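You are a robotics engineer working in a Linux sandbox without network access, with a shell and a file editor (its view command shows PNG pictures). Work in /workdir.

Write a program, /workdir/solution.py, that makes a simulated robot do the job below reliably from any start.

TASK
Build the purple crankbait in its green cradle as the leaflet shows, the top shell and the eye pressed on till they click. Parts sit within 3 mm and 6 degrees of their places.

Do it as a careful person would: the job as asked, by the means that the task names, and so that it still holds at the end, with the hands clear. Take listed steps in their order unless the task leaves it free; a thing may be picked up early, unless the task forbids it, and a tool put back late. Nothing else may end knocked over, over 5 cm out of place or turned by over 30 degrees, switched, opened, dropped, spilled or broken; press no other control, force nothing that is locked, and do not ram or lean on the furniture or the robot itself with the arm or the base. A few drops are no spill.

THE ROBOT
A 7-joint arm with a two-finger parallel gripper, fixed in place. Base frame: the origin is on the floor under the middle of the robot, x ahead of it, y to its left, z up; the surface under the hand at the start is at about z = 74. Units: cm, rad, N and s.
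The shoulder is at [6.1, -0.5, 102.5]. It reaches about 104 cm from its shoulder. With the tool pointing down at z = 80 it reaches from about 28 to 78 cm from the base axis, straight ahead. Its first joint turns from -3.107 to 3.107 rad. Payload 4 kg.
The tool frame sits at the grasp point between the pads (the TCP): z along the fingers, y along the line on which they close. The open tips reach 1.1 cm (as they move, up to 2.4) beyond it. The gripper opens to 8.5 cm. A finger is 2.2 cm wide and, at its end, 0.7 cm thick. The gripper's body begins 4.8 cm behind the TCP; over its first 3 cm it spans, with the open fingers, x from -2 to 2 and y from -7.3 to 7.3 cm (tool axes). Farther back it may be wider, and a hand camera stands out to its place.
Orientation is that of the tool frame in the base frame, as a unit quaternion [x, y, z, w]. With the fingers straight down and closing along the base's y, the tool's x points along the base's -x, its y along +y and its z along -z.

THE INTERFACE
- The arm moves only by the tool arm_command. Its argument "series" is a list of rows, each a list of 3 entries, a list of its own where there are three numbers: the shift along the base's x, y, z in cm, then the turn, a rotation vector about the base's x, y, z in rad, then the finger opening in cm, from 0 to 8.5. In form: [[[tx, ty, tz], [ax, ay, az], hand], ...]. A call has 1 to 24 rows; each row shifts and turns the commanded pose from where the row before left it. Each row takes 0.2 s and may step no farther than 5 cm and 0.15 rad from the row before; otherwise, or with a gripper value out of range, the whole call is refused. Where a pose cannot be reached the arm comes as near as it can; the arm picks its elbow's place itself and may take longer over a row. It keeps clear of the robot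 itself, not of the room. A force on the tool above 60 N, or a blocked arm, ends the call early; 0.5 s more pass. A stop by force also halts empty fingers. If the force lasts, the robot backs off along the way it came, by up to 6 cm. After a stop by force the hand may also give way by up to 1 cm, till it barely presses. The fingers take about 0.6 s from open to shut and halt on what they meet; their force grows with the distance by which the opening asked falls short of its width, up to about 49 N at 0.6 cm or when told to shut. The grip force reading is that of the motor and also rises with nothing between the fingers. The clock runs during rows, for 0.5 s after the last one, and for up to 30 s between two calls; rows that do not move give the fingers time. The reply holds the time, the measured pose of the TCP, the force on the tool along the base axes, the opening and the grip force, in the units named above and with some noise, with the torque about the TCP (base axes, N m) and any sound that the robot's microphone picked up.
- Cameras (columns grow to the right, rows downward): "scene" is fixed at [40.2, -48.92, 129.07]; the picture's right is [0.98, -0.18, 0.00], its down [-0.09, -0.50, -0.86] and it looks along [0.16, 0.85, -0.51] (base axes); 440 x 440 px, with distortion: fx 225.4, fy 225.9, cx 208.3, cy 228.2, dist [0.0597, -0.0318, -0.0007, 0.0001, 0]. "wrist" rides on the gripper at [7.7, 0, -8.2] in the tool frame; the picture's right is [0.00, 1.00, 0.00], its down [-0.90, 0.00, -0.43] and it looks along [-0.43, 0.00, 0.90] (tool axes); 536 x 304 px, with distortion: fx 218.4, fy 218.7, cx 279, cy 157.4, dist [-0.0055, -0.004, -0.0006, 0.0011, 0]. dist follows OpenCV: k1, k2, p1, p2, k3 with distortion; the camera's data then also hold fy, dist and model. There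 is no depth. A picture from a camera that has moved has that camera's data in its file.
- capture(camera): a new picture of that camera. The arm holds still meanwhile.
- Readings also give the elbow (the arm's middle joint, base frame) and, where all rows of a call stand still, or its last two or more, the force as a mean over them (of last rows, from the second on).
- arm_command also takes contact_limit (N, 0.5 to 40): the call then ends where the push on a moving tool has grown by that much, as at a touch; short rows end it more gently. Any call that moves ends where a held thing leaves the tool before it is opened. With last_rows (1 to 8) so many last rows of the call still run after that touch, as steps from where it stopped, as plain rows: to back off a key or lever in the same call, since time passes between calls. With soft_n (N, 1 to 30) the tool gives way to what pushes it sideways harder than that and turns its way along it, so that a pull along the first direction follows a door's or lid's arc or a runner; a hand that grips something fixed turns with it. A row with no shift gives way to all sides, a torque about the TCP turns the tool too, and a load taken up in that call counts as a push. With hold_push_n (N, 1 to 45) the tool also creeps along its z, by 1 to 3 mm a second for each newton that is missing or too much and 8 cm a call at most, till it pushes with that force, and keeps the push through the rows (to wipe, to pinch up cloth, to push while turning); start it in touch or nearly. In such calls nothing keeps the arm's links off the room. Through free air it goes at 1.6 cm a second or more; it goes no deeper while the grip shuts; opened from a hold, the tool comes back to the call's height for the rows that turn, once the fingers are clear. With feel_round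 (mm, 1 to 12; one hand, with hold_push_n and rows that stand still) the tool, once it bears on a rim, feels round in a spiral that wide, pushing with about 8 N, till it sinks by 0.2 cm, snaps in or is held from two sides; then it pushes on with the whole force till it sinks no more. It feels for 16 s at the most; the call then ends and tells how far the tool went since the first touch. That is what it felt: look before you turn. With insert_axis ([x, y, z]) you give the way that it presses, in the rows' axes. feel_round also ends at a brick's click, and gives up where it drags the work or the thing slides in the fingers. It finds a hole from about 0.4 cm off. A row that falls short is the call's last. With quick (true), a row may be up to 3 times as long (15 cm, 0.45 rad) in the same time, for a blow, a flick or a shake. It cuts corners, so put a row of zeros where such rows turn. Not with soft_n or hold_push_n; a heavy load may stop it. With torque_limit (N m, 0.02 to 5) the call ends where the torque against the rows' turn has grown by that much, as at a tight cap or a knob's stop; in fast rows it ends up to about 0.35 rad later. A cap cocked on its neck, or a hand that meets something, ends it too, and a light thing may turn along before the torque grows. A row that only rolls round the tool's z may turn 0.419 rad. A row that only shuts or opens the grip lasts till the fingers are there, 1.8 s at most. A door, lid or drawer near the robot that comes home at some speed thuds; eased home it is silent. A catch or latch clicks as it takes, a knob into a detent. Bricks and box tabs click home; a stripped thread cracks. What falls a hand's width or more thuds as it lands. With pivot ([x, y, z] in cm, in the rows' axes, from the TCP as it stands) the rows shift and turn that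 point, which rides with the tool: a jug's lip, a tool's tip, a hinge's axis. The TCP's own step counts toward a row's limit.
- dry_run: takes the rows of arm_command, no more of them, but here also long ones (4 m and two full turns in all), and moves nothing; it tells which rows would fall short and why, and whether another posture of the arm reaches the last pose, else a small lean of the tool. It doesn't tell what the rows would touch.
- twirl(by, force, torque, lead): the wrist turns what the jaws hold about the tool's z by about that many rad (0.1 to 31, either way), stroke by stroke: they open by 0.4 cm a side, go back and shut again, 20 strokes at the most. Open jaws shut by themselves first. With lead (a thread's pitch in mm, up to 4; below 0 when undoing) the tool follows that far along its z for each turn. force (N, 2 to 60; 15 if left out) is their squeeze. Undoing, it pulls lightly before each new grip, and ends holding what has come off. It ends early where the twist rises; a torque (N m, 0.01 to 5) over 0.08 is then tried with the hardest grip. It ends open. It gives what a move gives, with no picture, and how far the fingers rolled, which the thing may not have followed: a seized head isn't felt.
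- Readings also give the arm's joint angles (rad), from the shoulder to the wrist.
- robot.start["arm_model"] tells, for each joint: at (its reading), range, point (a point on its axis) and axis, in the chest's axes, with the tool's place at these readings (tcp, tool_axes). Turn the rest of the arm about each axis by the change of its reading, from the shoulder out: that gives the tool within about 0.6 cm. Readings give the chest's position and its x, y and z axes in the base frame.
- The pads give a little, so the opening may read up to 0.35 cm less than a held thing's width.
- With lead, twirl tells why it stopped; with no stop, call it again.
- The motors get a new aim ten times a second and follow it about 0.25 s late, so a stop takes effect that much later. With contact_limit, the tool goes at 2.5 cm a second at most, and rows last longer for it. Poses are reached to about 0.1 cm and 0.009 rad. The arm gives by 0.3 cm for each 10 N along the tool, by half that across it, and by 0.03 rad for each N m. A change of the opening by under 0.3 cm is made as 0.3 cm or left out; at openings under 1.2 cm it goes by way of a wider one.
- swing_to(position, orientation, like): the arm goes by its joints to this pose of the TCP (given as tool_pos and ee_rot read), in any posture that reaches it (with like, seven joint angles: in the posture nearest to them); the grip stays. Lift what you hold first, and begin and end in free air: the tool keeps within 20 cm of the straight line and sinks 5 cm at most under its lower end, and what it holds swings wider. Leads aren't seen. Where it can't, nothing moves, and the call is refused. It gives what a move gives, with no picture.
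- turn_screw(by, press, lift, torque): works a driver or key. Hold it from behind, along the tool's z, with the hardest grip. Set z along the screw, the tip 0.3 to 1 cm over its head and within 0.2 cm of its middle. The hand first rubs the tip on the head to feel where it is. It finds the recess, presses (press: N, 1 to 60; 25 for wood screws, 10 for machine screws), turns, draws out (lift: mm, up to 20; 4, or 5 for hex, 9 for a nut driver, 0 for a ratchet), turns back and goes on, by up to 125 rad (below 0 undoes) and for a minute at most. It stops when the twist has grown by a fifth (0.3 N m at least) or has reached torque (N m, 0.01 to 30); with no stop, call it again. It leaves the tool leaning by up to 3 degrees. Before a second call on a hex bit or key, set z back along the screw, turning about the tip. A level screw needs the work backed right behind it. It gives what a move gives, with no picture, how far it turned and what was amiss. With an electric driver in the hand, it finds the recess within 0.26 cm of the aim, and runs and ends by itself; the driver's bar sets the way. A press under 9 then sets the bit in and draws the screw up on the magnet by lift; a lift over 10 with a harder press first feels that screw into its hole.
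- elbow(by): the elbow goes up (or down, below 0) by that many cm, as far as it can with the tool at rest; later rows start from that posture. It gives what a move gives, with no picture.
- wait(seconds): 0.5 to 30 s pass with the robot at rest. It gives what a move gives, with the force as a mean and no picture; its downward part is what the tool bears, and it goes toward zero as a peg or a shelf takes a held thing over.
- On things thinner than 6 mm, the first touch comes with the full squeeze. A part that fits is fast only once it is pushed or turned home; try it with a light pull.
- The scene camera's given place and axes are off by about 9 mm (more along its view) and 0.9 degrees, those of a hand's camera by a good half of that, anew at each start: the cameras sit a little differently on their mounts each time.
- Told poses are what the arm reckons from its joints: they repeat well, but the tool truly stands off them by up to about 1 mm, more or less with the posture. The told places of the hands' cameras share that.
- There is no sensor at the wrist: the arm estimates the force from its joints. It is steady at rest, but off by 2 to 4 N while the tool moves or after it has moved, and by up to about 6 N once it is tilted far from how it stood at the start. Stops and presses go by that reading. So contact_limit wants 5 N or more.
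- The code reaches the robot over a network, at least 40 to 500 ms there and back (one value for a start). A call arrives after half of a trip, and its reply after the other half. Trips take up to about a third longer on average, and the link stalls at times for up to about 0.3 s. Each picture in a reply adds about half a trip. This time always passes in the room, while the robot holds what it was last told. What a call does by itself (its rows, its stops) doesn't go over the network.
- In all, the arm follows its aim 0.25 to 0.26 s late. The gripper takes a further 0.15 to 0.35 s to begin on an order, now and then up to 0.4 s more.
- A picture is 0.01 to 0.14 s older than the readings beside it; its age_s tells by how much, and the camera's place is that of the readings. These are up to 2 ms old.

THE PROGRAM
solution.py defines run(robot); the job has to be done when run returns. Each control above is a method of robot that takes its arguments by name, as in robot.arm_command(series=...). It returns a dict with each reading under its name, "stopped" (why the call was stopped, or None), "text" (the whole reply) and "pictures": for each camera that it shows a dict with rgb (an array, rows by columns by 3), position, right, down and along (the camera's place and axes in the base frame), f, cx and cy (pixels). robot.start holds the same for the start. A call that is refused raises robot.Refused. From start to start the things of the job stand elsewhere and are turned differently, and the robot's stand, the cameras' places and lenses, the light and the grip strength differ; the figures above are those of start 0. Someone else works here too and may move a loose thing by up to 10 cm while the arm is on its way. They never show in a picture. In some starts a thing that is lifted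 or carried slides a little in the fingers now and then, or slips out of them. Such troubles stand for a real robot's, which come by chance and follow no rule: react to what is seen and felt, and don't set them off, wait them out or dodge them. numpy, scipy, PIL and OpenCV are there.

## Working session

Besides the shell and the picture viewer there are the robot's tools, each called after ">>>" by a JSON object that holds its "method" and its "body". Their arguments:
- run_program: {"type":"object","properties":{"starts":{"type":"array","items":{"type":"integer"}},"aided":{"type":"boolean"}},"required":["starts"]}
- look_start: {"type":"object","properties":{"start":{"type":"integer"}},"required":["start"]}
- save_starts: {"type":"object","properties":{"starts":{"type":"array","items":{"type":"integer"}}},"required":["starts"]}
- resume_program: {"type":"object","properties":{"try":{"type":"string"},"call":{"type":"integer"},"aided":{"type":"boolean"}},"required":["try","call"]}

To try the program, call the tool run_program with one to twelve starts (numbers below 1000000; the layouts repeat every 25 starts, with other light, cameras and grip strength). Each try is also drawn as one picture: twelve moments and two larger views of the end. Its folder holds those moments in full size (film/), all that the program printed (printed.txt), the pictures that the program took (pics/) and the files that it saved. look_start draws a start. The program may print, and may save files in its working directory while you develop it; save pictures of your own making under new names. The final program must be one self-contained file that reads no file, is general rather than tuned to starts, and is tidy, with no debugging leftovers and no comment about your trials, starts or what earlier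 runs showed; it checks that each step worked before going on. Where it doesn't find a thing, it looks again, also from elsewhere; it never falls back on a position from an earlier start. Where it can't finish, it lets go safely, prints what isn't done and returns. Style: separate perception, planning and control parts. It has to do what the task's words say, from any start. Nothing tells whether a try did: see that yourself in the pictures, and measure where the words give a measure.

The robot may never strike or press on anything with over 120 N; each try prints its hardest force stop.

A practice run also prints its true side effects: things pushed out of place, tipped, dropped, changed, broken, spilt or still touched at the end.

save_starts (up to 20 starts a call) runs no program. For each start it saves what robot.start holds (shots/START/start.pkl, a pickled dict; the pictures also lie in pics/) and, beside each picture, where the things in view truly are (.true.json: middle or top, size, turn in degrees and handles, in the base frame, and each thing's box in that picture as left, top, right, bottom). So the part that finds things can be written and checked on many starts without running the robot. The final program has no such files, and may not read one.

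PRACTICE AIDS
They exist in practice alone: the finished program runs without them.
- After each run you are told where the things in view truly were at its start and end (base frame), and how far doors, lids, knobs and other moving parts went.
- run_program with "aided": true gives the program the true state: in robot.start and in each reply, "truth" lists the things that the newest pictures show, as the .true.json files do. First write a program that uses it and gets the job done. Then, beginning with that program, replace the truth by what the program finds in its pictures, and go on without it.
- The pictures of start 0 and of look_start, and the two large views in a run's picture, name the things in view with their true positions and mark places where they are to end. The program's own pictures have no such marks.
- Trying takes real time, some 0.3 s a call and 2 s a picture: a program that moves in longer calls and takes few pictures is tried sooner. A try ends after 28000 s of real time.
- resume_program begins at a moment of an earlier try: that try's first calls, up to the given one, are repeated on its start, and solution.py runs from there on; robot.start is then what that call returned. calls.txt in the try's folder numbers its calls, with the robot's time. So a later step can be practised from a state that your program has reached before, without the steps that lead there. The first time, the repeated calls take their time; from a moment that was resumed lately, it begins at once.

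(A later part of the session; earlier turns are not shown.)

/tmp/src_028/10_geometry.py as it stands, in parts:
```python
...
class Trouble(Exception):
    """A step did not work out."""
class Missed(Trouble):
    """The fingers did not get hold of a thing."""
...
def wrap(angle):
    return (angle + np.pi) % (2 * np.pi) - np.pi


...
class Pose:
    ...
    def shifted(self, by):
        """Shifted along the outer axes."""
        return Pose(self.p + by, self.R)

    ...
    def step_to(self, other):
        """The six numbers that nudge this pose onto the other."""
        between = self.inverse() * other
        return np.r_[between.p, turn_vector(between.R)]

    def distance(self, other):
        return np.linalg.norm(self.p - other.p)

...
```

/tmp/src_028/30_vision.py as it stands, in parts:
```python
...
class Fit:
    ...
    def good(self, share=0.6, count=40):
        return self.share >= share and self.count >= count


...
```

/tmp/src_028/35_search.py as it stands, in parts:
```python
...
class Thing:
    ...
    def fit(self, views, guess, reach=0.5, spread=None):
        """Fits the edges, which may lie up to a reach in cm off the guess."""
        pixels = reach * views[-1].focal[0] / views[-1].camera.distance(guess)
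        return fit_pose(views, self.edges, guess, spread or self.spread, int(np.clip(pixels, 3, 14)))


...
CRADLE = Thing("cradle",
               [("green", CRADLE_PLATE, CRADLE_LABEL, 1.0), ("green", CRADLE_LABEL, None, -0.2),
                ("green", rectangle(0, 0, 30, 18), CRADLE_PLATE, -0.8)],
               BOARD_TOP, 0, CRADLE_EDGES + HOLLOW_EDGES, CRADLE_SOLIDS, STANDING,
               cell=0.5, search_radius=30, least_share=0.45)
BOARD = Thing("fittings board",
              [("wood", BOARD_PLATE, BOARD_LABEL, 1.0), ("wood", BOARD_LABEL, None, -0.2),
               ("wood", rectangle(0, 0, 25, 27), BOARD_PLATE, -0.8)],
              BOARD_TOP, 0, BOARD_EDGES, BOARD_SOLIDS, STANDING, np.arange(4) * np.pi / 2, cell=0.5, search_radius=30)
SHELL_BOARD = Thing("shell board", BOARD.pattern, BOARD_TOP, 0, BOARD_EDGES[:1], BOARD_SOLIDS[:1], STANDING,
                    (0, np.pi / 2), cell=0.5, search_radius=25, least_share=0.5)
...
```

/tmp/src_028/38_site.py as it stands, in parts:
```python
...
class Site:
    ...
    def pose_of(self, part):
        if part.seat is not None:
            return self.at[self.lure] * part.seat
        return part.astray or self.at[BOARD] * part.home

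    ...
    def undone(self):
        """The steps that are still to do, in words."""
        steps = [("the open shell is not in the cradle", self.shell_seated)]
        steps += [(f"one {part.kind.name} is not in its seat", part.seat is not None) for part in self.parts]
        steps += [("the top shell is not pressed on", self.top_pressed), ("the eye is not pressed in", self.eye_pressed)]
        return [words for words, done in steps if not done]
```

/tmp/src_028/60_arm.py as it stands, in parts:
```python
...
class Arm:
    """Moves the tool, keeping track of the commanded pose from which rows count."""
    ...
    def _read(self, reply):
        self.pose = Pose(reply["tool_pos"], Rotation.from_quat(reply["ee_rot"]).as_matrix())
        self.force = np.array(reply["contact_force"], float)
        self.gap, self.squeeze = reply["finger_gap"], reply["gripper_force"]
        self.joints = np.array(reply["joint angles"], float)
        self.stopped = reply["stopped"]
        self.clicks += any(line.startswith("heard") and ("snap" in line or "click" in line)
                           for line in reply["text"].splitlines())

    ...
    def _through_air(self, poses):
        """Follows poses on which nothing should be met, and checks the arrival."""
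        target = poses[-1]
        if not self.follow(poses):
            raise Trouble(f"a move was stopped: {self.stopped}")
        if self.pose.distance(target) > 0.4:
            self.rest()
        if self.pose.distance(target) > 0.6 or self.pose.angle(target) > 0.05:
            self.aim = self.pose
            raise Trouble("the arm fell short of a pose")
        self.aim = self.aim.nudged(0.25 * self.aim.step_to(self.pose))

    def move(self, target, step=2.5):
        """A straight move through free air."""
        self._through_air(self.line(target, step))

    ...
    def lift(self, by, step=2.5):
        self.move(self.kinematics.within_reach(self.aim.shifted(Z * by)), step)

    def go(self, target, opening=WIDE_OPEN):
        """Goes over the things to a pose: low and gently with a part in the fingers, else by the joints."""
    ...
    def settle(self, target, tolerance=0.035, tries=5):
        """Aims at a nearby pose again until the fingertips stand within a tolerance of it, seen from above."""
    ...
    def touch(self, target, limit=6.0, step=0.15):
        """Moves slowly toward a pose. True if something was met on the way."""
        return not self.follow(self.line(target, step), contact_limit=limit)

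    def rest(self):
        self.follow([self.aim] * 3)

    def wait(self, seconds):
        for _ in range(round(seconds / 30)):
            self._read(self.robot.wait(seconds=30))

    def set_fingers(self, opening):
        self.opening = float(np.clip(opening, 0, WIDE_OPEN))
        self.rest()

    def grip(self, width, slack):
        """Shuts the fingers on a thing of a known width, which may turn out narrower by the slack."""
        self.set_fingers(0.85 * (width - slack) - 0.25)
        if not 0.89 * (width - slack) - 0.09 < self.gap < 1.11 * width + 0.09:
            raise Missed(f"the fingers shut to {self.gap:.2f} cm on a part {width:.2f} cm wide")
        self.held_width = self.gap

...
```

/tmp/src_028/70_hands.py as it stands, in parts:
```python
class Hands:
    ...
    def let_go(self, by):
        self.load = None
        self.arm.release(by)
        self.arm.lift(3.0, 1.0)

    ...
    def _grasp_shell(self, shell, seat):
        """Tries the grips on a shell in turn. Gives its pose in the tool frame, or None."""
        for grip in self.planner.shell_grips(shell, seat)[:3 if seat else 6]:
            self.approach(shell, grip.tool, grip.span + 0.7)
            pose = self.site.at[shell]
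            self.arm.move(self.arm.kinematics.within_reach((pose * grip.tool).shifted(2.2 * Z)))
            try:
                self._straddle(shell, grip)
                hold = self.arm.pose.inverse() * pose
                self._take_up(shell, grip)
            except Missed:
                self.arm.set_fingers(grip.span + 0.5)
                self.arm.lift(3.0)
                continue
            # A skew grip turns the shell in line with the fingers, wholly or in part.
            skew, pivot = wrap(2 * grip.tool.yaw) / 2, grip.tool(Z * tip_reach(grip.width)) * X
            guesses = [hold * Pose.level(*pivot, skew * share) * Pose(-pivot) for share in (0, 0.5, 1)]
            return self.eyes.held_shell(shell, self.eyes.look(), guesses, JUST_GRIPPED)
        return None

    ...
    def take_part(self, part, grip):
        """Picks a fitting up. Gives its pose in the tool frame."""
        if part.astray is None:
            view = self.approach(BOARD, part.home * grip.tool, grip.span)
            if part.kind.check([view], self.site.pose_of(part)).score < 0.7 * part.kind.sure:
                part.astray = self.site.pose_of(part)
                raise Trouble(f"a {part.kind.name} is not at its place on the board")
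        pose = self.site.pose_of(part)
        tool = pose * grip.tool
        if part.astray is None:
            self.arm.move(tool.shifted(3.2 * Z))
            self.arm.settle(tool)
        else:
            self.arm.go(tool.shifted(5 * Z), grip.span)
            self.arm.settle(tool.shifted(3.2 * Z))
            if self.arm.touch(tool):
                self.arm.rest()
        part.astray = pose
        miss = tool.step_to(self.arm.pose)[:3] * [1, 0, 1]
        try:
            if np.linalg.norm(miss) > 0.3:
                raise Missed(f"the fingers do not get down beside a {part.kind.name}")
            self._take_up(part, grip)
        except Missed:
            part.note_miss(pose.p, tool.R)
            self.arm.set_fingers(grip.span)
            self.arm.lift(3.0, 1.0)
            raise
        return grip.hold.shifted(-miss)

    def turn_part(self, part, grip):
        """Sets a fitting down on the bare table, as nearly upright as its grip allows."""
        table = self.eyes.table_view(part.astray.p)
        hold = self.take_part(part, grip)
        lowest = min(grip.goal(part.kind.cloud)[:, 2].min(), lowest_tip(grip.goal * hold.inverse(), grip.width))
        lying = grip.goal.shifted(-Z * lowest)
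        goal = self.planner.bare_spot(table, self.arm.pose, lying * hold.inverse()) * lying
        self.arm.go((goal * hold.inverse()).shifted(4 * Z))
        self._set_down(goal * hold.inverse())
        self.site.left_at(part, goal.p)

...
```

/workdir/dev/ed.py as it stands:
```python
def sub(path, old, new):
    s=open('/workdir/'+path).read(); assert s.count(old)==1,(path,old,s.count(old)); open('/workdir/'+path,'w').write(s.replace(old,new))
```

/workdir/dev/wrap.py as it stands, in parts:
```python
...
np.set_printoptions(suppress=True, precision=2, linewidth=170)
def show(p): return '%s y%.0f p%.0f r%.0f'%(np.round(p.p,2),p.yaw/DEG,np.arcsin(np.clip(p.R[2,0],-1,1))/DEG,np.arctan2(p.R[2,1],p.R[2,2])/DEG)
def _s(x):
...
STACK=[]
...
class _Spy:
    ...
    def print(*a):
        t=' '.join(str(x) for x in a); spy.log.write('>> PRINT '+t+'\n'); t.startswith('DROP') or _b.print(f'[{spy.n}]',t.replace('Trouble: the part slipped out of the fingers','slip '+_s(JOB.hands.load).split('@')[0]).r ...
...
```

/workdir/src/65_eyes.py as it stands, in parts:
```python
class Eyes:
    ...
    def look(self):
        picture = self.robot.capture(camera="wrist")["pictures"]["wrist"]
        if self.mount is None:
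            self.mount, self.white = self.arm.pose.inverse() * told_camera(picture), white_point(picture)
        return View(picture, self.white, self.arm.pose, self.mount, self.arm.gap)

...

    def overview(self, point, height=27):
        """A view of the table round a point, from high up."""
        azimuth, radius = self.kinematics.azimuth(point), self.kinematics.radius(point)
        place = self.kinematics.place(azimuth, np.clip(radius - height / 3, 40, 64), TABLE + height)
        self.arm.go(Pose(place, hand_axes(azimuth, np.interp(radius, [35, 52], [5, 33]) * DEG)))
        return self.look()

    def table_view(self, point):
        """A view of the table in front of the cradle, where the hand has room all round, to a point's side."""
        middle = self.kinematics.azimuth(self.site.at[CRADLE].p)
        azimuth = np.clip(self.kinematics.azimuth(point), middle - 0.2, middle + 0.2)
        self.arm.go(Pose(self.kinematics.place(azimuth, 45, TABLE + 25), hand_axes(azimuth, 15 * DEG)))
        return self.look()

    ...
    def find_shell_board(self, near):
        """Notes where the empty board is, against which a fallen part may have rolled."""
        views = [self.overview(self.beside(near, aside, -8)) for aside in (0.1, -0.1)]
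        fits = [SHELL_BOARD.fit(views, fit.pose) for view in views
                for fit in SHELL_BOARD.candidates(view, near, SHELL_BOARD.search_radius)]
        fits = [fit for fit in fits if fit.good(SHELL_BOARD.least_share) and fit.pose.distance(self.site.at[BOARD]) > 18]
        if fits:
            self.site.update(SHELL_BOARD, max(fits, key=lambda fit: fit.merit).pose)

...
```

```bash
cd /workdir && grep "^1356" runs/034_start0/log.txt | cut -c150-; python - <<'E'
exec(open('dev/ed.py').read())
sub('src/70_hands.py','''        pose = self.site.pose_of(part)
        tool = pose * grip.tool
        if part.astray is None:
            self.arm.move(tool.shifted(3.2 * Z))
            self.arm.settle(tool)
        else:
            self.arm.go(tool.shifted(5 * Z), grip.span)
            self.arm.settle(tool.shifted(3.2 * Z))
            if self.arm.touch(tool):
                self.arm.rest()
        part.astray = pose
        miss = tool.step_to(self.arm.pose)[:3] * [1, 0, 1]
        try:
            if np.linalg.norm(miss) > 0.3:
''','''        pose, at_home = self.site.pose_of(part), part.astray is None
        part.astray, tool = pose, pose * grip.tool
        try:
            self._reach_down(tool, grip.span, at_home)
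            miss = tool.step_to(self.arm.pose)[:3] * [1, 0, 1]
            if np.linalg.norm(miss) > 0.3:
''')
sub('src/70_hands.py','''    def turn_part(self, part, grip):''','''    def _reach_down(self, tool, opening, at_home):
        """Lowers the open fingers round a fitting; by feel, unless it stands free at its home."""
        if at_home:
            self.arm.move(tool.shifted(3.2 * Z))
            return self.arm.settle(tool)
        self.arm.go(tool.shifted(5 * Z), opening)
        self.arm.settle(tool.shifted(3.2 * Z))
        if self.arm.touch(tool):
            self.arm.rest()

    def turn_part(self, part, grip):''')
sub('src/60_arm.py','raise Trouble(f"a move was stopped','raise Missed(f"a move was stopped')
sub('src/60_arm.py','raise Trouble("the arm fell short','raise Missed("the arm fell short')
E
sed -n 1,50p src/10_geometry.py; grep -n "Missed" src/*.py
```

```text
roached as far as the arm can: row 3 (row 3: the arm would meet the robot's body; short by 1.5 cm and 0.0 rad)
"""Builds the rattling crankbait in its cradle, in the order of the leaflet.

The parts of this file: geometry, the shapes of the things, perception, planning, control
and the job itself. Lengths are in cm, angles in rad and forces in N.
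"""
import cv2
import numpy as np
from scipy.interpolate import PchipInterpolator
from scipy.spatial.transform import Rotation


class Trouble(Exception):
    """A step did not work out."""


class Missed(Trouble):
    """The fingers did not get hold of a thing."""


class Hopeless(Trouble):
    """There is no way left to finish the job."""


# ======================================================================================
# Geometry
# ======================================================================================

X, Y, Z = np.eye(3)
DEG = np.pi / 180


def unit(v):
    return v / np.maximum(np.linalg.norm(v, axis=-1, keepdims=True), 1e-9)


def turn(vector):
    return Rotation.from_rotvec(vector).as_matrix()


def turn_vector(matrix):
    return Rotation.from_matrix(matrix).as_rotvec()


def wrap(angle):
    return (angle + np.pi) % (2 * np.pi) - np.pi


def heading(v):
    return np.arctan2(v[1], v[0])

src/10_geometry.py:16:class Missed(Trouble):
src/60_arm.py:60:            raise Missed(f"a move was stopped: {self.stopped}")
src/60_arm.py:65:            raise Missed("the arm fell short of a pose")
src/60_arm.py:152:            raise Missed(f"the fingers shut to {self.gap:.2f} cm on a part {width:.2f} cm wide")
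src/70_hands.py:79:            except Missed:
src/70_hands.py:99:        raise Missed(f"the fingers do not get down beside the {shell.name}")
src/70_hands.py:114:                raise Missed(f"the fingers do not get down beside a {part.kind.name}")
src/70_hands.py:116:        except Missed:
```

```bash
cd /workdir && python - <<'E'
exec(open('dev/ed.py').read())
sub('src/10_geometry.py','"""The fingers did not get hold of a thing."""','"""The hand did not get to a place, or did not get hold of a thing."""')
sub('src/70_hands.py','''                self.arm.set_fingers(grip.span + 0.5)
                self.arm.lift(3.0)
''','''                self.let_go(grip.span + 0.5 - self.arm.gap)
''')
sub('src/70_hands.py','''            self.arm.set_fingers(grip.span)
            self.arm.lift(3.0, 1.0)
            raise
''','''            self.let_go(grip.span - self.arm.gap)
            raise
''')
sub('src/65_eyes.py','''    def overview(self, point, height=27):
        """A view of the table round a point, from high up."""
        azimuth, radius = self.kinematics.azimuth(point), self.kinematics.radius(point)
''','''    def toward(self, point, most):
        """A point's azimuth, but at most so far from the cradle's: farther aside there may be walls."""
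        middle = self.kinematics.azimuth(self.site.at[CRADLE].p if self.calibrated else point)
        return np.clip(self.kinematics.azimuth(point), middle - most, middle + most)

    def overview(self, point, height=27):
        """A view of the table round a point, from high up."""
        azimuth, radius = self.toward(point, 0.85), self.kinematics.radius(point)
''')
sub('src/65_eyes.py','''        """A view of the table in front of the cradle, where the hand has room all round, to a point's side."""
        middle = self.kinematics.azimuth(self.site.at[CRADLE].p)
        azimuth = np.clip(self.kinematics.azimuth(point), middle - 0.2, middle + 0.2)
''','''        """A view of the table between the robot and the cradle, to the side of a point."""
        azimuth = self.toward(point, 0.2)
''')
E
dev/mk.sh; sed -n 1,30p dev/t14.py; cat dev/o_end.py
```

```text
# planner on stored situations
exec(open('/workdir/dev/dv.py').read()); exec(open('/workdir/dev/wrap.py').read().split('STACK=[]')[0])
import time
K=Kinematics(pickle.load(open('/workdir/shots/16/start.pkl','rb')))
def P(p,y,pi=0,r=0): return Pose(p,turn(Z*y*DEG)@turn(-Y*pi*DEG)@turn(X*r*DEG))
for run,kind,pose in [('027_start20',SWIVEL,P((27.48,-57.3,74.45),161)),('027_start23',BALLAST,P((32.1,-56.4,74.55),-63)),('026_start18',LIP,P((62.13,-4.68,74.15),-104,0,90)),
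   ('027_start21',EYE,P((34.5,-47,74.5),0,0,180)),('027_start21',EYE,P((34.5,-47,74.54),0,-49,0)),('027_start21',BALL,P((34.5,-47,74.6),0)),('027_start17',SWIVEL,P((22.74,-64.07,75.63),82)),('022_start6',SWIVEL,P((56.78,35.76,75.65),-160))]:
    c=load(run)[-1]; site=Site(); site.at={t:c[t.name] for t in (CRADLE,BOARD,OPEN_SHELL,TOP_SHELL)}; site.face_z=c['open shell'].p[2]
    part=[p for p in site.parts if p.kind is kind][-1]; site.parts=[part]; pl=Planner(K,site); print(run,kind.name,'home',_s(pl.seating_grip(part,SEATS[kind][0]))[:60]); part.astray=pose
    for f in (lambda p:pl.seating_grip(p,SEATS[kind][0]),pl.turning_grip,pl.moving_grip):
        t=time.time(); g=f(part); print('   ',_s(g).split('hold')[0],g and round(g.goal.tilt/DEG),'%.1fs'%(time.time()-t))

def _wait(self,seconds):
    STACK.append('end'); out=[]
    for k in range(int(seconds/15)+1):
        if k: SPY.wait(seconds=15)
        JOB.eyes.look(); out.append([t['tilt'] for t in SPY.truth or [] if 'lead' in t['name']])
    try:
        for row in np.array(out).T:
            if np.ptp(row)>1: print('rock',row.tolist())
    except Exception as e: print(out)
    print('nball',len(out[-1]))
Arm.wait=_wait
```

```bash
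cd /workdir && python dev/t14.py; cat > dev/o_end.py <<'E'

def _wait(self,seconds):
    STACK.append('end'); out=[]
    for k in range(int(seconds/30)+1):
        if k: SPY.wait(seconds=30)
        JOB.eyes.look(); out.append([t['tilt'] for t in SPY.truth or [] if 'lead' in t['name']])
    try:
        for row in np.array(out).T:
            if np.ptp(row)>1: print('rock',row.tolist())
    except Exception as e: print(out)
    print('nball',len(out[-1]))
Arm.wait=_wait
E
cat src/10_geometry.py | sed -n 50,144p; cat src/30_vision.py
```

```text
027_start20 swivel home Grip(c0.0 d0 [-0.01  0.    2.15] y-0 p0 r180 w0.90 s2.20 hol
    None None 0.3s
    None None 0.3s
    Grip(c6.3 d0 [ 0.58 -0.72  1.96] y69 p0 r180 w3.08 s4.38  0 1.2s
027_start23 ballast home Grip(c0.1 d0 [-0.02  0.    2.1 ] y-0 p1 r180 w1.10 s2.40 hol
    None None 0.2s
    None None 0.2s
    Grip(c3.3 d0 [-0.37  0.57  1.96] y-57 p0 r180 w2.28 s3.58  0 1.5s
026_start18 diving lip home Grip(c0.7 d0 [-0.01 -0.    2.4 ] y180 p-0 r180 w0.30 s1.60 h
    None None 0.0s
    None None 0.2s
    Grip(c8.7 d0 [-0.4   1.75 -0.61] y0 p-64 r90 w6.45 s7.15  90 0.7s
027_start21 eye home Grip(c0.1 d0 [-0.01 -0.    2.3 ] y-0 p0 r180 w1.30 s2.60 hol
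    None None 4.1s
    Grip(c70.1 d0 [-1.56 -0.9  -1.67] y30 p-66 r0 w1.30 s2.60  72 5.8s
    Grip(c0.0 d0 [ 0.  0. -2.] y50 p0 r0 w1.30 s2.60  180 2.6s
027_start21 eye home Grip(c0.1 d0 [-0.01 -0.    2.3 ] y-0 p0 r180 w1.30 s2.60 hol
    Grip(c5.5 d0 [-0.92  0.    2.21] y0 p41 r180 w1.30 s2.60  0 0.5s
    Grip(c2.5 d0 [-1.13  0.    1.99] y0 p37 r180 w1.30 s2.60  0 0.6s
    Grip(c0.0 d0 [-1.46  0.08  1.3 ] y-61 p29 r-139 w1.20 s2.50  49 2.7s
027_start21 rattle ball home Grip(c0.1 d0 [-0.01  0.    2.05] y-0 p0 r180 w1.20 s2.50 hol
    Grip(c0.0 d0 [0.   0.   2.05] y-60 p0 r180 w1.20 s2.50  0 4.0s
    Grip(c0.2 d0 [0.   0.   2.05] y-60 p0 r180 w1.20 s2.50  0 7.6s
    Grip(c0.0 d0 [0. 0. 2.] y-50 p0 r180 w1.18 s2.48  0 2.9s
027_start17 swivel home Grip(c0.7 d0 [-0.01 -0.    2.15] y-0 p0 r-180 w0.90 s2.20 ho
    None None 0.2s
    None None 0.2s
    Grip(c4.3 d0 [ 0.9  -0.05  1.96] y-82 p0 r180 w3.13 s4.43  0 1.1s
022_start6 swivel home Grip(c1.9 d0 [-0.17  0.    2.24] y-0 p4 r-180 w0.90 s2.20 ho
    Grip(c5.2 d0 [-1.05  0.    2.18] y0 p4 r180 w0.90 s2.20  0 0.2s
    Grip(c2.2 d0 [-0.9  -0.    2.15] y180 p0 r180 w0.90 s2.20  0 0.3s
    Grip(c4.1 d0 [0.7  0.14 1.98] y130 p0 r180 w2.77 s4.07  0 1.3s


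def level_distance(a, b):
    return np.linalg.norm((a - b)[..., :2], axis=-1)


def direction(angle):
    return np.array([np.cos(angle), np.sin(angle), 0.0])


class Pose:
    """A rigid frame: its origin p and its axes, the columns of R."""

    def __init__(self, p=(0, 0, 0), R=np.eye(3)):
        self.p = np.array(p, float)
        self.R = np.array(R, float)

    @staticmethod
    def level(x, y, z, yaw=0.0):
        return Pose((x, y, z), turn(Z * yaw))

    def __mul__(self, other):
        return Pose(self.p + self.R @ other.p, self.R @ other.R)

    def __call__(self, points):
        return np.asarray(points, float) @ self.R.T + self.p

    def inverse(self):
        return Pose(-self.R.T @ self.p, self.R.T)

    def shifted(self, by):
        """Shifted along the outer axes."""
        return Pose(self.p + by, self.R)

    def nudged(self, step):
        """Shifted and turned along its own axes by six numbers."""
        return self * Pose(step[:3], turn(step[3:]))

    def step_to(self, other):
        """The six numbers that nudge this pose onto the other."""
        between = self.inverse() * other
        return np.r_[between.p, turn_vector(between.R)]

    def distance(self, other):
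        return np.linalg.norm(self.p - other.p)

    def angle(self, other):
        return np.linalg.norm(turn_vector(self.R.T @ other.R))

    @property
    def yaw(self):
        return heading(self.R[:, 0])

    @property
    def tilt(self):
        return np.arccos(np.clip(self.R[2, 2], -1, 1))


def hand_axes(yaw, pitch=0.0, roll=0.0):
    """Axes of a tool that points down, its camera side (x) heading along yaw.

    A positive pitch swings the fingertips toward the camera side.
    """
    return turn(Z * yaw) @ turn(X * roll) @ turn(-Y * pitch) @ np.diag([1.0, -1.0, -1.0])


def rectangle(x, y, length, width, radius=0.0):
    """Corners of a rectangle, anticlockwise, rounded if a radius is given."""
    corners = []
    for k, (sx, sy) in enumerate([(1, 1), (-1, 1), (-1, -1), (1, -1)]):
        centre = np.array([x + sx * (length / 2 - radius), y + sy * (width / 2 - radius)])
        for a in np.linspace(0, np.pi / 2, 4 if radius else 1) + k * np.pi / 2:
            corners.append(centre + radius * direction(a)[:2])
    return np.array(corners)


def circle(x, y, radius):
    return np.array([(x, y) + radius * direction(a)[:2] for a in np.arange(24) * np.pi / 12])


def at_height(outline, z):
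    return np.c_[np.asarray(outline, float), np.full(len(outline), z)]


def box(xs, ys, zs):
    return np.array([(x, y, z) for x in xs for y in ys for z in zs], float)


def revolved(profile, axis):
    """Points on a round body, from (place along the axis, radius) pairs."""
    a, b = np.roll(axis, 1), np.roll(axis, 2)
    return np.array([axis * h + r * (a * np.cos(t) + b * np.sin(t))
                     for h, r in profile for t in np.arange(24) * np.pi / 12])


# ======================================================================================
# Perception
# ======================================================================================

CHANNELS = {"light": (0.3, 0.55, 0.15), "pale": (0.1, 0.4, 0.5), "purple": (0, -1, 1),
            "yellow": (0.5, 0.5, -1), "red": (1, -1, 0), "lime": (-0.5, 1.5, -1)}


def told_camera(picture):
    u, _, vt = np.linalg.svd(np.array([picture[k] for k in ("right", "down", "along")], float).T)
    return Pose(picture["position"], u @ vt)


class View:
    """A picture with its camera; the hand camera is placed by the tool's pose and its mount."""

    def __init__(self, picture, white, tool=None, mount=None, gap=WIDE_OPEN):
        self.rgb = np.asarray(picture["rgb"], np.float32)[..., :3] / np.float32(white)
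        self.camera = told_camera(picture) if tool is None else tool * mount
        self.focal = np.array([picture["f"], picture.get("fy", picture["f"])], float)
        self.centre = np.array([picture["cx"], picture["cy"]], float)
        self.distortion = np.array(picture.get("dist", np.zeros(5)), float)
        self.tool, self.gap = tool, gap
        self._images = {}
        self.clear = np.ones(self.rgb.shape[:2], np.uint8)
        if tool is not None:
            for body in finger_bodies(gap):
                self.hide(tool(body))

    def hide(self, cloud, margin=2):
        """Leaves the picture of a convex body out of all later measurements."""
        hull = cv2.convexHull(np.round(self.project(cloud)).clip(-5000, 5000).astype(np.int32))
        cv2.fillConvexPoly(self.clear, hull, 0)
        cv2.polylines(self.clear, [hull], True, 0, 2 * margin - 1)

    def project(self, points, camera=None):
        camera = camera or self.camera
        local = (np.asarray(points, float) - camera.p) @ camera.R
        depth = np.maximum(local[..., 2], 0.05)
        x, y = local[..., 0] / depth, local[..., 1] / depth
        k1, k2, p1, p2 = self.distortion[:4]
        r = np.minimum(x * x + y * y, 2.5)
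        near_x, near_y = np.clip(x, -2, 2), np.clip(y, -2, 2)
        radial = 1 + k1 * r + k2 * r * r
        bent = np.stack([x * radial + 2 * p1 * near_x * near_y + p2 * (r + 2 * near_x ** 2),
                         y * radial + 2 * p2 * near_x * near_y + p1 * (r + 2 * near_y ** 2)], -1)
        return bent * self.focal + self.centre

    def project_edge(self, pose, points, tangents, to_dark):
        """The pixels of edge points, with the edge's direction and the way to its dark side there."""
        pixels = self.project(pose(points))
        along = unit(self.project(pose(points + 0.02 * tangents)) - pixels)
        normals = np.c_[-along[:, 1], along[:, 0]]
        normals *= np.sign(np.sum(normals * (self.project(pose(points + 0.02 * to_dark)) - pixels), 1))[:, None]
        return pixels, along, normals

    def _image(self, key, make):
        if key not in self._images:
            self._images[key] = make()
        return self._images[key]

    def channel(self, name):
        return self._image(("channel", name), lambda: self.rgb @ np.float32(CHANNELS[name]))

    def likeness(self, colour):
        return self._image(("colour", colour), lambda: np.float32(likeness(self.rgb, colour)))

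    def slopes(self):
        """How the logarithm of the colour changes along the columns and along the rows."""
        return self._image("slopes", lambda: np.gradient(np.log(cv2.GaussianBlur(self.rgb, (0, 0), 0.8) + 15),
                                                         axis=(1, 0)))

    def shows(self, pixels):
        """Which pixels lie in the picture and are not hidden."""
        height, width = self.clear.shape
        u, v = np.moveaxis(np.round(np.clip(pixels, -9, 9999)).astype(int), -1, 0)
        inside = (u > 0) & (u < width - 1) & (v > 0) & (v < height - 1)
        return inside & (self.clear[v.clip(0, height - 1), u.clip(0, width - 1)] > 0)


def sample(image, pixels):
    pixels = np.clip(pixels, -99, 9999).astype(np.float32)
    return cv2.remap(image, pixels[..., 0], pixels[..., 1], cv2.INTER_LINEAR, borderMode=cv2.BORDER_REPLICATE)


class EdgeMatches:
    """Where a view shows the edges of a shape, searched across each edge within a reach in pixels."""

    STEP = 0.5
    LEAST_CONTRAST = 5.0

    def __init__(self, view, edges, pose, reach, masked=True):
        eye = pose.inverse()(view.camera.p)
        found = [self._search(view, edge, pose, eye, reach, masked) for edge in edges]
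        self.points, self.normals, self.pixels, self.weights = (np.concatenate(part) for part in zip(*found))
        self.view = view

    def _search(self, view, edge, pose, eye, reach, masked):
        points, tangents, to_dark = edge.seen_from(eye)
        pixels, along, normals = view.project_edge(pose, points, tangents, to_dark)
        if masked:
            shown = view.shows(pixels + 1.5 * normals) & view.shows(pixels - 1.5 * normals)
            points, pixels, along, normals = points[shown], pixels[shown], along[shown], normals[shown]
        if not len(points):
            return points, normals, pixels, np.zeros(0)
        offsets = np.arange(-reach - 2, reach + 2.01, self.STEP)
        line = pixels[:, None] + offsets[None, :, None] * normals[:, None]
        image = view.channel(edge.channel)
        profile = sum(sample(image, line + k * along[:, None]) for k in (-1, 0, 1)) / 3
        contrast = self._drop(profile)[:, 1:-1]
        # A lens blurs light, not picture values: brightness edges are located with the gamma undone.
        drop = self._drop(profile ** 2.2 if edge.channel in ("light", "pale") else profile)
        before, here, after, offsets = drop[:, :-2], drop[:, 1:-1], drop[:, 2:], offsets[3:-3]
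        peaks = (here >= before) & (here > after) & (contrast > self.LEAST_CONTRAST)
        if masked:
            peaks &= view.shows(line)[:, 3:-3]
        merit = peaks * np.sqrt(np.maximum(contrast, 0)) * np.exp(-0.5 * (offsets / reach) ** 2)
        pick = np.arange(len(points)), merit.argmax(1)
        a, b, c = before[pick], here[pick], after[pick]
        shift = offsets[pick[1]] + self.STEP * np.clip(0.5 * (a - c) / np.minimum(a - 2 * b + c, -1e-3), -1, 1)
        weights = peaks[pick] * np.clip(contrast[pick] / 20, 0, 1)
        return points, normals, pixels + shift[:, None] * normals, weights

    @staticmethod
    def _drop(profile):
        return (profile[:, :-4] + profile[:, 1:-3] - profile[:, 3:-1] - profile[:, 4:]) / 1.5

    def misses(self, pose, camera=None):
        """How far, in pixels, each edge point of the shape at a pose is from its match."""
        return np.sum((self.view.project(pose(self.points), camera) - self.pixels) * self.normals, axis=1)


EDGE_NOISE = 0.6


def robust_solve(misses, weights, start, spread, tolerance):
    """The numbers, expected within a spread round zero, that best remove the misses."""
    x, spread = np.array(start, float), np.array(spread, float)
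    free = np.flatnonzero(spread > 0)
    base = misses(x)
    slopes = np.array([(misses(x + 1e-4 * np.eye(len(x))[k]) - base) / 1e-4 for k in free]).T
    step = np.zeros(len(free))
    for _ in range(5):
        trust = weights / (1 + ((base + slopes @ step) / tolerance) ** 2) ** 2 / EDGE_NOISE ** 2
        normal = slopes.T @ (slopes * trust[:, None]) + np.diag(spread[free] ** -2.0)
        step = -np.linalg.solve(normal, slopes.T @ (trust * base) + x[free] / spread[free] ** 2)
    x[free] += step
    return x


class Fit:
    """A measured pose, the number of edge points in view and the share of them that agree."""

    def __init__(self, pose, matches):
        self.pose = pose
        agree = np.concatenate([(abs(m.misses(pose)) < 1.0) & (m.weights > 0) for m in matches])
        self.count = len(agree)
        self.share = float(agree.mean()) if len(agree) else 0.0
        self.merit = self.share * min(self.count, 120)

    def good(self, share=0.6, count=40):
        return self.share >= share and self.count >= count


def narrowing(reach):
    reaches = [reach]
    while reaches[-1] > 2:
        reaches.append(max(2, round(reaches[-1] * 0.65)))
    return reaches + [2]


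def fit_pose(views, edges, guess, spread, reach=6):
    """Moves a shape from a guess, within a spread for each of its six freedoms, onto its edges."""
    x = np.zeros(6)
    for r in narrowing(reach):
        matches = [EdgeMatches(view, edges, guess.nudged(x), r) for view in views]
        weights = np.concatenate([m.weights for m in matches])
        if np.count_nonzero(weights) < 4:
            break

        def misses(step):
            pose = guess.nudged(step)
            return np.concatenate([m.misses(pose) for m in matches])

        x = robust_solve(misses, weights, x, spread, 0.6 * r)
    return Fit(guess.nudged(x), matches)


def calibrate_mount(views, mount, cradle):
    """How the hand camera truly sits, from views of the cradle and of the fingers in them."""
    edges = CRADLE_EDGES + HOLLOW_EDGES
    x = np.zeros(12)
    spread = [0.6] * 3 + [0.015] * 3 + [2, 2, 0.3, 0.004, 0.004, 0.1]
    for reach in (14, 10, 7, 5, 3, 2, 2):
        matches = [EdgeMatches(view, edges, cradle.nudged(x[6:]), reach) for view in views]
        fingers = [EdgeMatches(view, finger_edges(view.gap), view.tool, reach, masked=False) for view in views]

        def misses(values):
            on_tool, pose = mount.nudged(values[:6]), cradle.nudged(values[6:])
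            return np.concatenate([m.misses(pose, m.view.tool * on_tool) for m in matches]
                                  + [m.misses(m.view.tool, m.view.tool * on_tool) for m in fingers])

        x = robust_solve(misses, np.concatenate([m.weights for m in matches + fingers]), x, spread, 0.6 * reach)
        for view in views:
            view.camera = view.tool * mount.nudged(x[:6])
    return mount.nudged(x[:6]), Fit(cradle.nudged(x[6:]), matches)
```

```bash
cd /workdir && cat src/35_search.py; sed -n 1,95p src/20_shapes.py; python -m pyflakes --version 2>&1 | head -1; cat src/*.py > /tmp/final.py; python - <<'E'
import ast,re,collections
s=open('/tmp/final.py').read(); t=ast.parse(s)
names=set()
for n in ast.walk(t):
    if isinstance(n,(ast.FunctionDef,ast.ClassDef)): names.add(n.name)
    if isinstance(n,ast.Name) and isinstance(n.ctx,ast.Store): names.add(n.id)
    if isinstance(n,ast.Attribute) and isinstance(n.ctx,ast.Store): names.add(n.attr)
    if isinstance(n,ast.arg): names.add(n.arg)
loads={n.id for n in ast.walk(t) if isinstance(n,ast.Name) and isinstance(n.ctx,ast.Load)}|{n.attr for n in ast.walk(t) if isinstance(n,ast.Attribute) and isinstance(n.ctx,ast.Load)}
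print('unused:',sorted(names-loads)); print('long',[i for i,l in enumerate(s.split('\n')) if len(l)>120])
print(re.findall(r'f"[^"]*\ba \{[^"]*"',s))
E
```

```text
def white_point(picture):
    """The colour cast of a picture, taken from its grey table and scaled to a standard brightness."""
    rgb = cv2.blur(np.asarray(picture["rgb"], np.float32)[..., :3], (5, 5))[::3, ::3].reshape(-1, 3)
    logs = np.log(rgb[(rgb.min(1) > 40) & (rgb.max(1) < 250)])
    if len(logs) < 100:
        return np.ones(3)
    tints, cast = logs - logs.mean(1, keepdims=True), np.zeros(3)
    for radius in (0.2, 0.12, 0.08, 0.06):
        weights = np.exp(-np.sum((tints - cast) ** 2, axis=1) / radius ** 2) + 1e-12
        cast = weights @ tints / weights.sum()
    return np.exp(cast + weights @ logs.mean(1) / weights.sum()) / 110


def ramp(value, low, high):
    return np.clip((value - low) / (high - low), 0, 1)


def likeness(rgb, colour):
    """From 0 to 1, how much pixels look like a colour."""
    r, g, b = np.moveaxis(np.log(rgb + 8), -1, 0)
    if colour == "green":
        return ramp(g - r, 0.07, 0.17) * ramp(g - b, 0.02, 0.1)
    if colour == "wood":
        return ramp(r - b, 0.18, 0.35) * ramp(r - g, 0.04, 0.1) * ramp(r - g, 0.6, 0.45)
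    if colour == "purple":
        return ramp(b - g, 0.2, 0.4) * ramp(r - g, 0.0, 0.1)
    if colour == "lime":
        return ramp(g - b, 0.4, 0.65) * ramp(r - g, 0.18, 0.11) * ramp(r - g, -0.25, -0.15)
    if colour == "red":
        return ramp(r - g, 0.35, 0.6) * ramp(abs(g - b), 0.3, 0.2)
    if colour == "brass":
        return ramp(g - b, 0.38, 0.56) * ramp(r - g, 0.08, 0.15) * ramp(r - g, 0.45, 0.35)
    if colour == "black":
        return ramp(r, np.log(110), np.log(75))
    grey = ramp(abs(r - b - 0.05), 0.32, 0.2) * ramp(abs(g - r), 0.16, 0.08)
    if colour == "table":
        return ramp(abs(g - np.log(110)), 0.55, 0.45) * grey
    if colour == "lead":
        return ramp(g, np.log(150), np.log(110)) * ramp(g - b, 0.09, 0.04) * grey
    if colour == "steel":
        return ramp(g, np.log(60), np.log(100)) * grey
    return ramp(g, np.log(85), np.log(175)) * grey


class PlanView:
    """A view redrawn as seen from straight above, true at one height."""

    def __init__(self, view, centre, radius, z, cell):
        self.origin, self.z, self.cell = np.asarray(centre)[:2] - radius, z, cell
        steps = np.arange(0, 2 * radius, cell)
        xs, ys = np.meshgrid(self.origin[0] + steps, self.origin[1] + steps)
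        pixels = view.project(np.dstack([xs, ys, np.full(xs.shape, z)]))
        self.rgb, self.shown = sample(view.rgb, pixels), view.shows(pixels)

    def matches(self, pattern, count=3, turns=60):
        """The best separate (score, level pose) pairs for a pattern.

        A pattern is a list of (colour, outline, cut-out or None, weight): the score is the
        weighted sum of the colour's mean likeness in these areas.
        """
        radius = max(np.linalg.norm(outline, axis=1).max() for _, outline, _, _ in pattern)
        half = int(radius / self.cell) + 2
        maps = {colour: ((likeness(self.rgb, colour) - 0.4) * self.shown).astype(np.float32)
                for colour, *_ in pattern}
        best, best_yaw = np.full(self.shown.shape, -9.0), np.zeros(self.shown.shape)
        for yaw in np.arange(turns) * 2 * np.pi / turns:
            score = sum(cv2.filter2D(image, -1, self._kernel(pattern, colour, yaw, half),
                                     borderType=cv2.BORDER_CONSTANT) for colour, image in maps.items())
            best_yaw[score > best] = yaw
            best = np.maximum(best, score)
        found = []
        for _ in range(count):
            row, column = np.unravel_index(best.argmax(), best.shape)
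            x, y = self.origin + self.cell * np.array([column, row])
            found.append((best[row, column], Pose.level(x, y, self.z, best_yaw[row, column])))
            cv2.circle(best, (int(column), int(row)), int(0.6 * half), -9.0, -1)
        return found

    def _kernel(self, pattern, wanted, yaw, half):
        kernel = np.zeros((2 * half + 1, 2 * half + 1), np.float32)
        for colour, outline, cut_out, weight in pattern:
            if colour != wanted:
                continue
            area = np.zeros_like(kernel)
            for corners, value in ((outline, 1.0), (cut_out, 0.0)):
                if corners is not None:
                    cells = np.asarray(corners) @ turn(Z * yaw)[:2, :2].T / self.cell + half
                    cv2.fillPoly(area, [np.round(cells * 16).astype(np.int32)], value, cv2.LINE_8, 4)
            kernel += weight * area / max(area.sum(), 1)
        return kernel


class Thing:
    """One of the big things, and what it takes to find it: a plan pattern at a height, and edges to fit."""

    def __init__(self, name, pattern, pattern_z, frame_z, edges, solids, spread,
                 turns=(0, np.pi), cell=0.3, search_radius=40, least_share=0.6):
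        self.name, self.pattern, self.edges, self.solids, self.spread = name, pattern, edges, solids, spread
        self.pattern_z, self.frame_z, self.turns, self.cell = pattern_z, frame_z, turns, cell
        self.search_radius, self.least_share = search_radius, least_share

    def guesses(self, view, centre, radius, count=3):
        plan = PlanView(view, centre, radius, TABLE + self.pattern_z, self.cell)
        return [(score, pose.shifted(Z * (self.frame_z - self.pattern_z)))
                for score, pose in plan.matches(self.pattern, count) if score > 0.25]

    def candidates(self, view, centre, radius):
        """Fits at the likely places within a radius of a centre."""
        return [max((self.fit([view], pose * Pose.level(0, 0, 0, extra), 1.0) for extra in self.turns),
                    key=lambda fit: fit.share) for _, pose in self.guesses(view, centre, radius)]

    def fit(self, views, guess, reach=0.5, spread=None):
        """Fits the edges, which may lie up to a reach in cm off the guess."""
        pixels = reach * views[-1].focal[0] / views[-1].camera.distance(guess)
        return fit_pose(views, self.edges, guess, spread or self.spread, int(np.clip(pixels, 3, 14)))


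# How far a thing may be from a guess, along and about its own axes.
SETTLED = [1, 1, 0.04, 0.002, 0.002, 0.1]
STANDING = [2, 2, 0.15, 0.003, 0.003, 0.15]
LYING = [2, 2, 1.0, 0.15, 0.15, 0.15]
JUST_GRIPPED = [0.5, 0.3, 0.4, 0.1, 0.1, 0.15]
IN_FINGERS = [0.5, 0.2, 0.3, 0.03, 0.1, 0.1]

CRADLE = Thing("cradle",
               [("green", CRADLE_PLATE, CRADLE_LABEL, 1.0), ("green", CRADLE_LABEL, None, -0.2),
                ("green", rectangle(0, 0, 30, 18), CRADLE_PLATE, -0.8)],
               BOARD_TOP, 0, CRADLE_EDGES + HOLLOW_EDGES, CRADLE_SOLIDS, STANDING,
               cell=0.5, search_radius=30, least_share=0.45)
BOARD = Thing("fittings board",
              [("wood", BOARD_PLATE, BOARD_LABEL, 1.0), ("wood", BOARD_LABEL, None, -0.2),
               ("wood", rectangle(0, 0, 25, 27), BOARD_PLATE, -0.8)],
              BOARD_TOP, 0, BOARD_EDGES, BOARD_SOLIDS, STANDING, np.arange(4) * np.pi / 2, cell=0.5, search_radius=30)
SHELL_BOARD = Thing("shell board", BOARD.pattern, BOARD_TOP, 0, BOARD_EDGES[:1], BOARD_SOLIDS[:1], STANDING,
                    (0, np.pi / 2), cell=0.5, search_radius=25, least_share=0.5)
OPEN_SHELL = Thing("open shell",
                   [("white", shell_outline(), None, 2.0), ("white", shell_outline(1.12, 1.4), shell_outline(), -1.2)]
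                   + [("white", rectangle(x, y, 1.8, 0.9), None, -0.22) for x, y in BALLAST_POCKETS]
                   + [("white", rectangle(x, y, 0.9, 0.9), None, -0.12) for x, y in BALL_POCKETS],
                   3.0, 3.0, OPEN_SHELL_EDGES, OPEN_SHELL_SOLIDS, LYING)
TOP_SHELL = Thing("top shell",
                  [("purple", shell_outline(), None, 1.0), ("purple", shell_outline(1.2, 1.6), shell_outline(), -1.0)],
                  2.4, 1.6, TOP_SHELL_EDGES, [SHELL_DOME], LYING)


# ======================================================================================
# Shapes of the things, each in its own frame
# ======================================================================================

class Outline:
    """The rim of a level face or mark; in its channel the inside is bright or dark."""

    def __init__(self, corners, z, channel, bright=True, spacing=0.25, closed=True):
        self.channel = channel
        corners = at_height(corners, z)
        self.points, self.tangents = along_edges(corners, spacing, closed)
        self.to_dark = np.cross(self.tangents, Z) * (1 if bright else -1)

    def seen_from(self, eye):
        return self.points, self.tangents, self.to_dark


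class Silhouette:
    """The contour of a convex body, which depends on where it is seen from."""

    def __init__(self, cloud, channel, bright=True, spacing=0.25):
        self.cloud, self.channel, self.spacing = cloud, channel, spacing
        self.sign = 1 if bright else -1

    def seen_from(self, eye):
        middle = self.cloud.mean(0)
        rays = unit(self.cloud - eye)
        ahead = unit(rays.mean(0))
        side = unit(np.cross(ahead, np.eye(3)[np.argmin(abs(ahead))]))
        flat = np.c_[rays @ side, rays @ np.cross(ahead, side)] / (rays @ ahead)[:, None]
        hull = cv2.convexHull(flat.astype(np.float32), returnPoints=False).ravel()
        points, tangents = along_edges(self.cloud[hull], self.spacing)
        outward = unit(np.cross(tangents, points - eye))
        outward *= np.sign(np.sum(outward * (points - middle), axis=1))[:, None]
        return points, tangents, outward * self.sign


class Crease:
    """A straight edge with a dark side."""

    def __init__(self, start, end, to_dark, channel, spacing=0.12):
        self.channel = channel
        self.points, self.tangents = along_edges(np.array([start, end], float), spacing, False)
        self.to_dark = np.tile(to_dark, (len(self.points), 1))

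    def seen_from(self, eye):
        return self.points, self.tangents, self.to_dark


def along_edges(corners, spacing, closed=True):
    """Evenly spaced points on a chain of corners, with the chain's direction there."""
    chain = np.vstack([corners, corners[:1]]) if closed else corners
    sides = np.diff(chain, axis=0)
    ends = np.r_[0, np.cumsum(np.linalg.norm(sides, axis=1))]
    count = max(2, int(round(ends[-1] / spacing)))
    places = (np.arange(count) + 0.5) * ends[-1] / count
    side = np.searchsorted(ends, places) - 1
    tangents = unit(sides[side])
    return chain[side] + tangents * (places - ends[side])[:, None], tangents


TABLE = 74.0
BOARD_TOP = 1.2

# The shells: x runs from nose to tail, the belly is at -y, z = 0 is the parting face.
SHELL_DEPTH = 1.4
half_width = PchipInterpolator(
    [-8.5, -8.45, -8.3, -8, -7.5, -7, -6, -5, -4, -3, -2, -1, 0, 1, 2, 3, 4, 5, 6, 7, 7.5, 8, 8.3, 8.45, 8.5],
    [0.3, 0.55, 0.84, 1.17, 1.52, 1.76, 2.11, 2.32, 2.45, 2.54, 2.57, 2.53, 2.47, 2.38, 2.25, 2.07, 1.87,
     1.66, 1.43, 1.19, 1.07, 0.89, 0.68, 0.48, 0.3])


def shell_outline(length=1.0, width=1.0):
    xs = 8.5 * np.sin(np.linspace(-np.pi / 2, np.pi / 2, 41))
    ys = half_width(xs)
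    return np.r_[np.c_[xs, -ys], np.c_[xs, ys][::-1]] * [length, width]


SHELL_DOME = np.vstack([at_height(shell_outline(length, width), z) for z, length, width in
                        [(0, 1, 1), (0.5, 0.994, 0.955), (0.9, 0.981, 0.9), (1.2, 0.95, 0.8), (1.4, 0.91, 0.58)]])
BALLAST_POCKETS = [(-3.5, -1.31), (1.31, -1.155)]
BALL_POCKETS = [(-3.4, 1.1), (-1.4, 1.2), (0.6, 1.1)]
SWIVEL_POCKETS = [(-7.31, 0.2, np.pi), (-1.09, -1.36, -np.pi / 2), (7.22, 0.0, 0.0)]
LIP_SLOT = Pose.level(-5.55, -0.55, 0, -135 * DEG)
EYE_HOLE = (-6.21, 0.21)
PINS = [(-5.3, 0.9), (4.2, 0)]
OPEN_SHELL_SOLIDS = [SHELL_DOME * [1, 1, -1]] + [at_height(circle(x, y, 0.25), 0.5) for x, y in PINS]

OPEN_SHELL_EDGES = (
    [Outline(shell_outline(), 0, "pale", spacing=0.35)]
    + [Outline(rectangle(x, y, 2.2, 1.29, 0.12), 0, "pale", False) for x, y in BALLAST_POCKETS]
    + [Outline(rectangle(x, y, 1.4, 1.4, 0.52), 0, "pale", False) for x, y in BALL_POCKETS]
    + [Outline(Pose.level(x, y, 0, a)(at_height(rectangle(0, 0, 1.37, 1.07, 0.12), 0))[:, :2],
               0, "pale", False, closed=False) for x, y, a in SWIVEL_POCKETS]
    + [Outline(LIP_SLOT(at_height(rectangle(0.85, 0, 1.7, 0.4), 0))[:, :2], 0, "pale", False, 0.15, False)])
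python3.13: No module named pyflakes
unused: ['_', '__call__', '__mul__', 'run', 'squeeze', 'tilt']
long [1028, 1603]
['f"a {part.kind.name} was not found"', 'f"a {part.kind.name} is not at its place on the board"', 'f"the fingers do not get down beside a {part.kind.name}"', 'f"a {kind.name} cannot be brought into its seat"', 'f"a {kind.name} lies where it cannot be gripped"']
```

```bash
cd /workdir && sed -i 's/f"a {/f"the {/; s/beside a {part/beside the {part/' src/*.py && python - <<'E'
exec(open('dev/ed.py').read())
sub('src/60_arm.py','''        self.gap, self.squeeze = reply["finger_gap"], reply["gripper_force"]
''','''        self.gap = reply["finger_gap"]
''')
sub('src/10_geometry.py','''
    @property
    def tilt(self):
        return np.arccos(np.clip(self.R[2, 2], -1, 1))
''','')
sub('dev/wrap.py','def show(p):','Pose.tilt=property(lambda s: np.arccos(np.clip(s.R[2,2],-1,1)))\ndef show(p):')
sub('src/38_site.py','''        steps += [("the top shell is not pressed on", self.top_pressed), ("the eye is not pressed in", self.eye_pressed)]
''','''        steps += [("the top shell is not pressed on", self.top_pressed),
                  ("the eye is not pressed in", self.eye_pressed)]
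''')
sub('src/65_eyes.py','''        fits = [fit for fit in fits if fit.good(SHELL_BOARD.least_share) and fit.pose.distance(self.site.at[BOARD]) > 18]
''','''        fits = [fit for fit in fits
                if fit.good(SHELL_BOARD.least_share) and fit.pose.distance(self.site.at[BOARD]) > 18]
''')
E
dev/mk.sh dev/o_end.py; cp -r src /tmp/src_035
```

```text
(no output)
```

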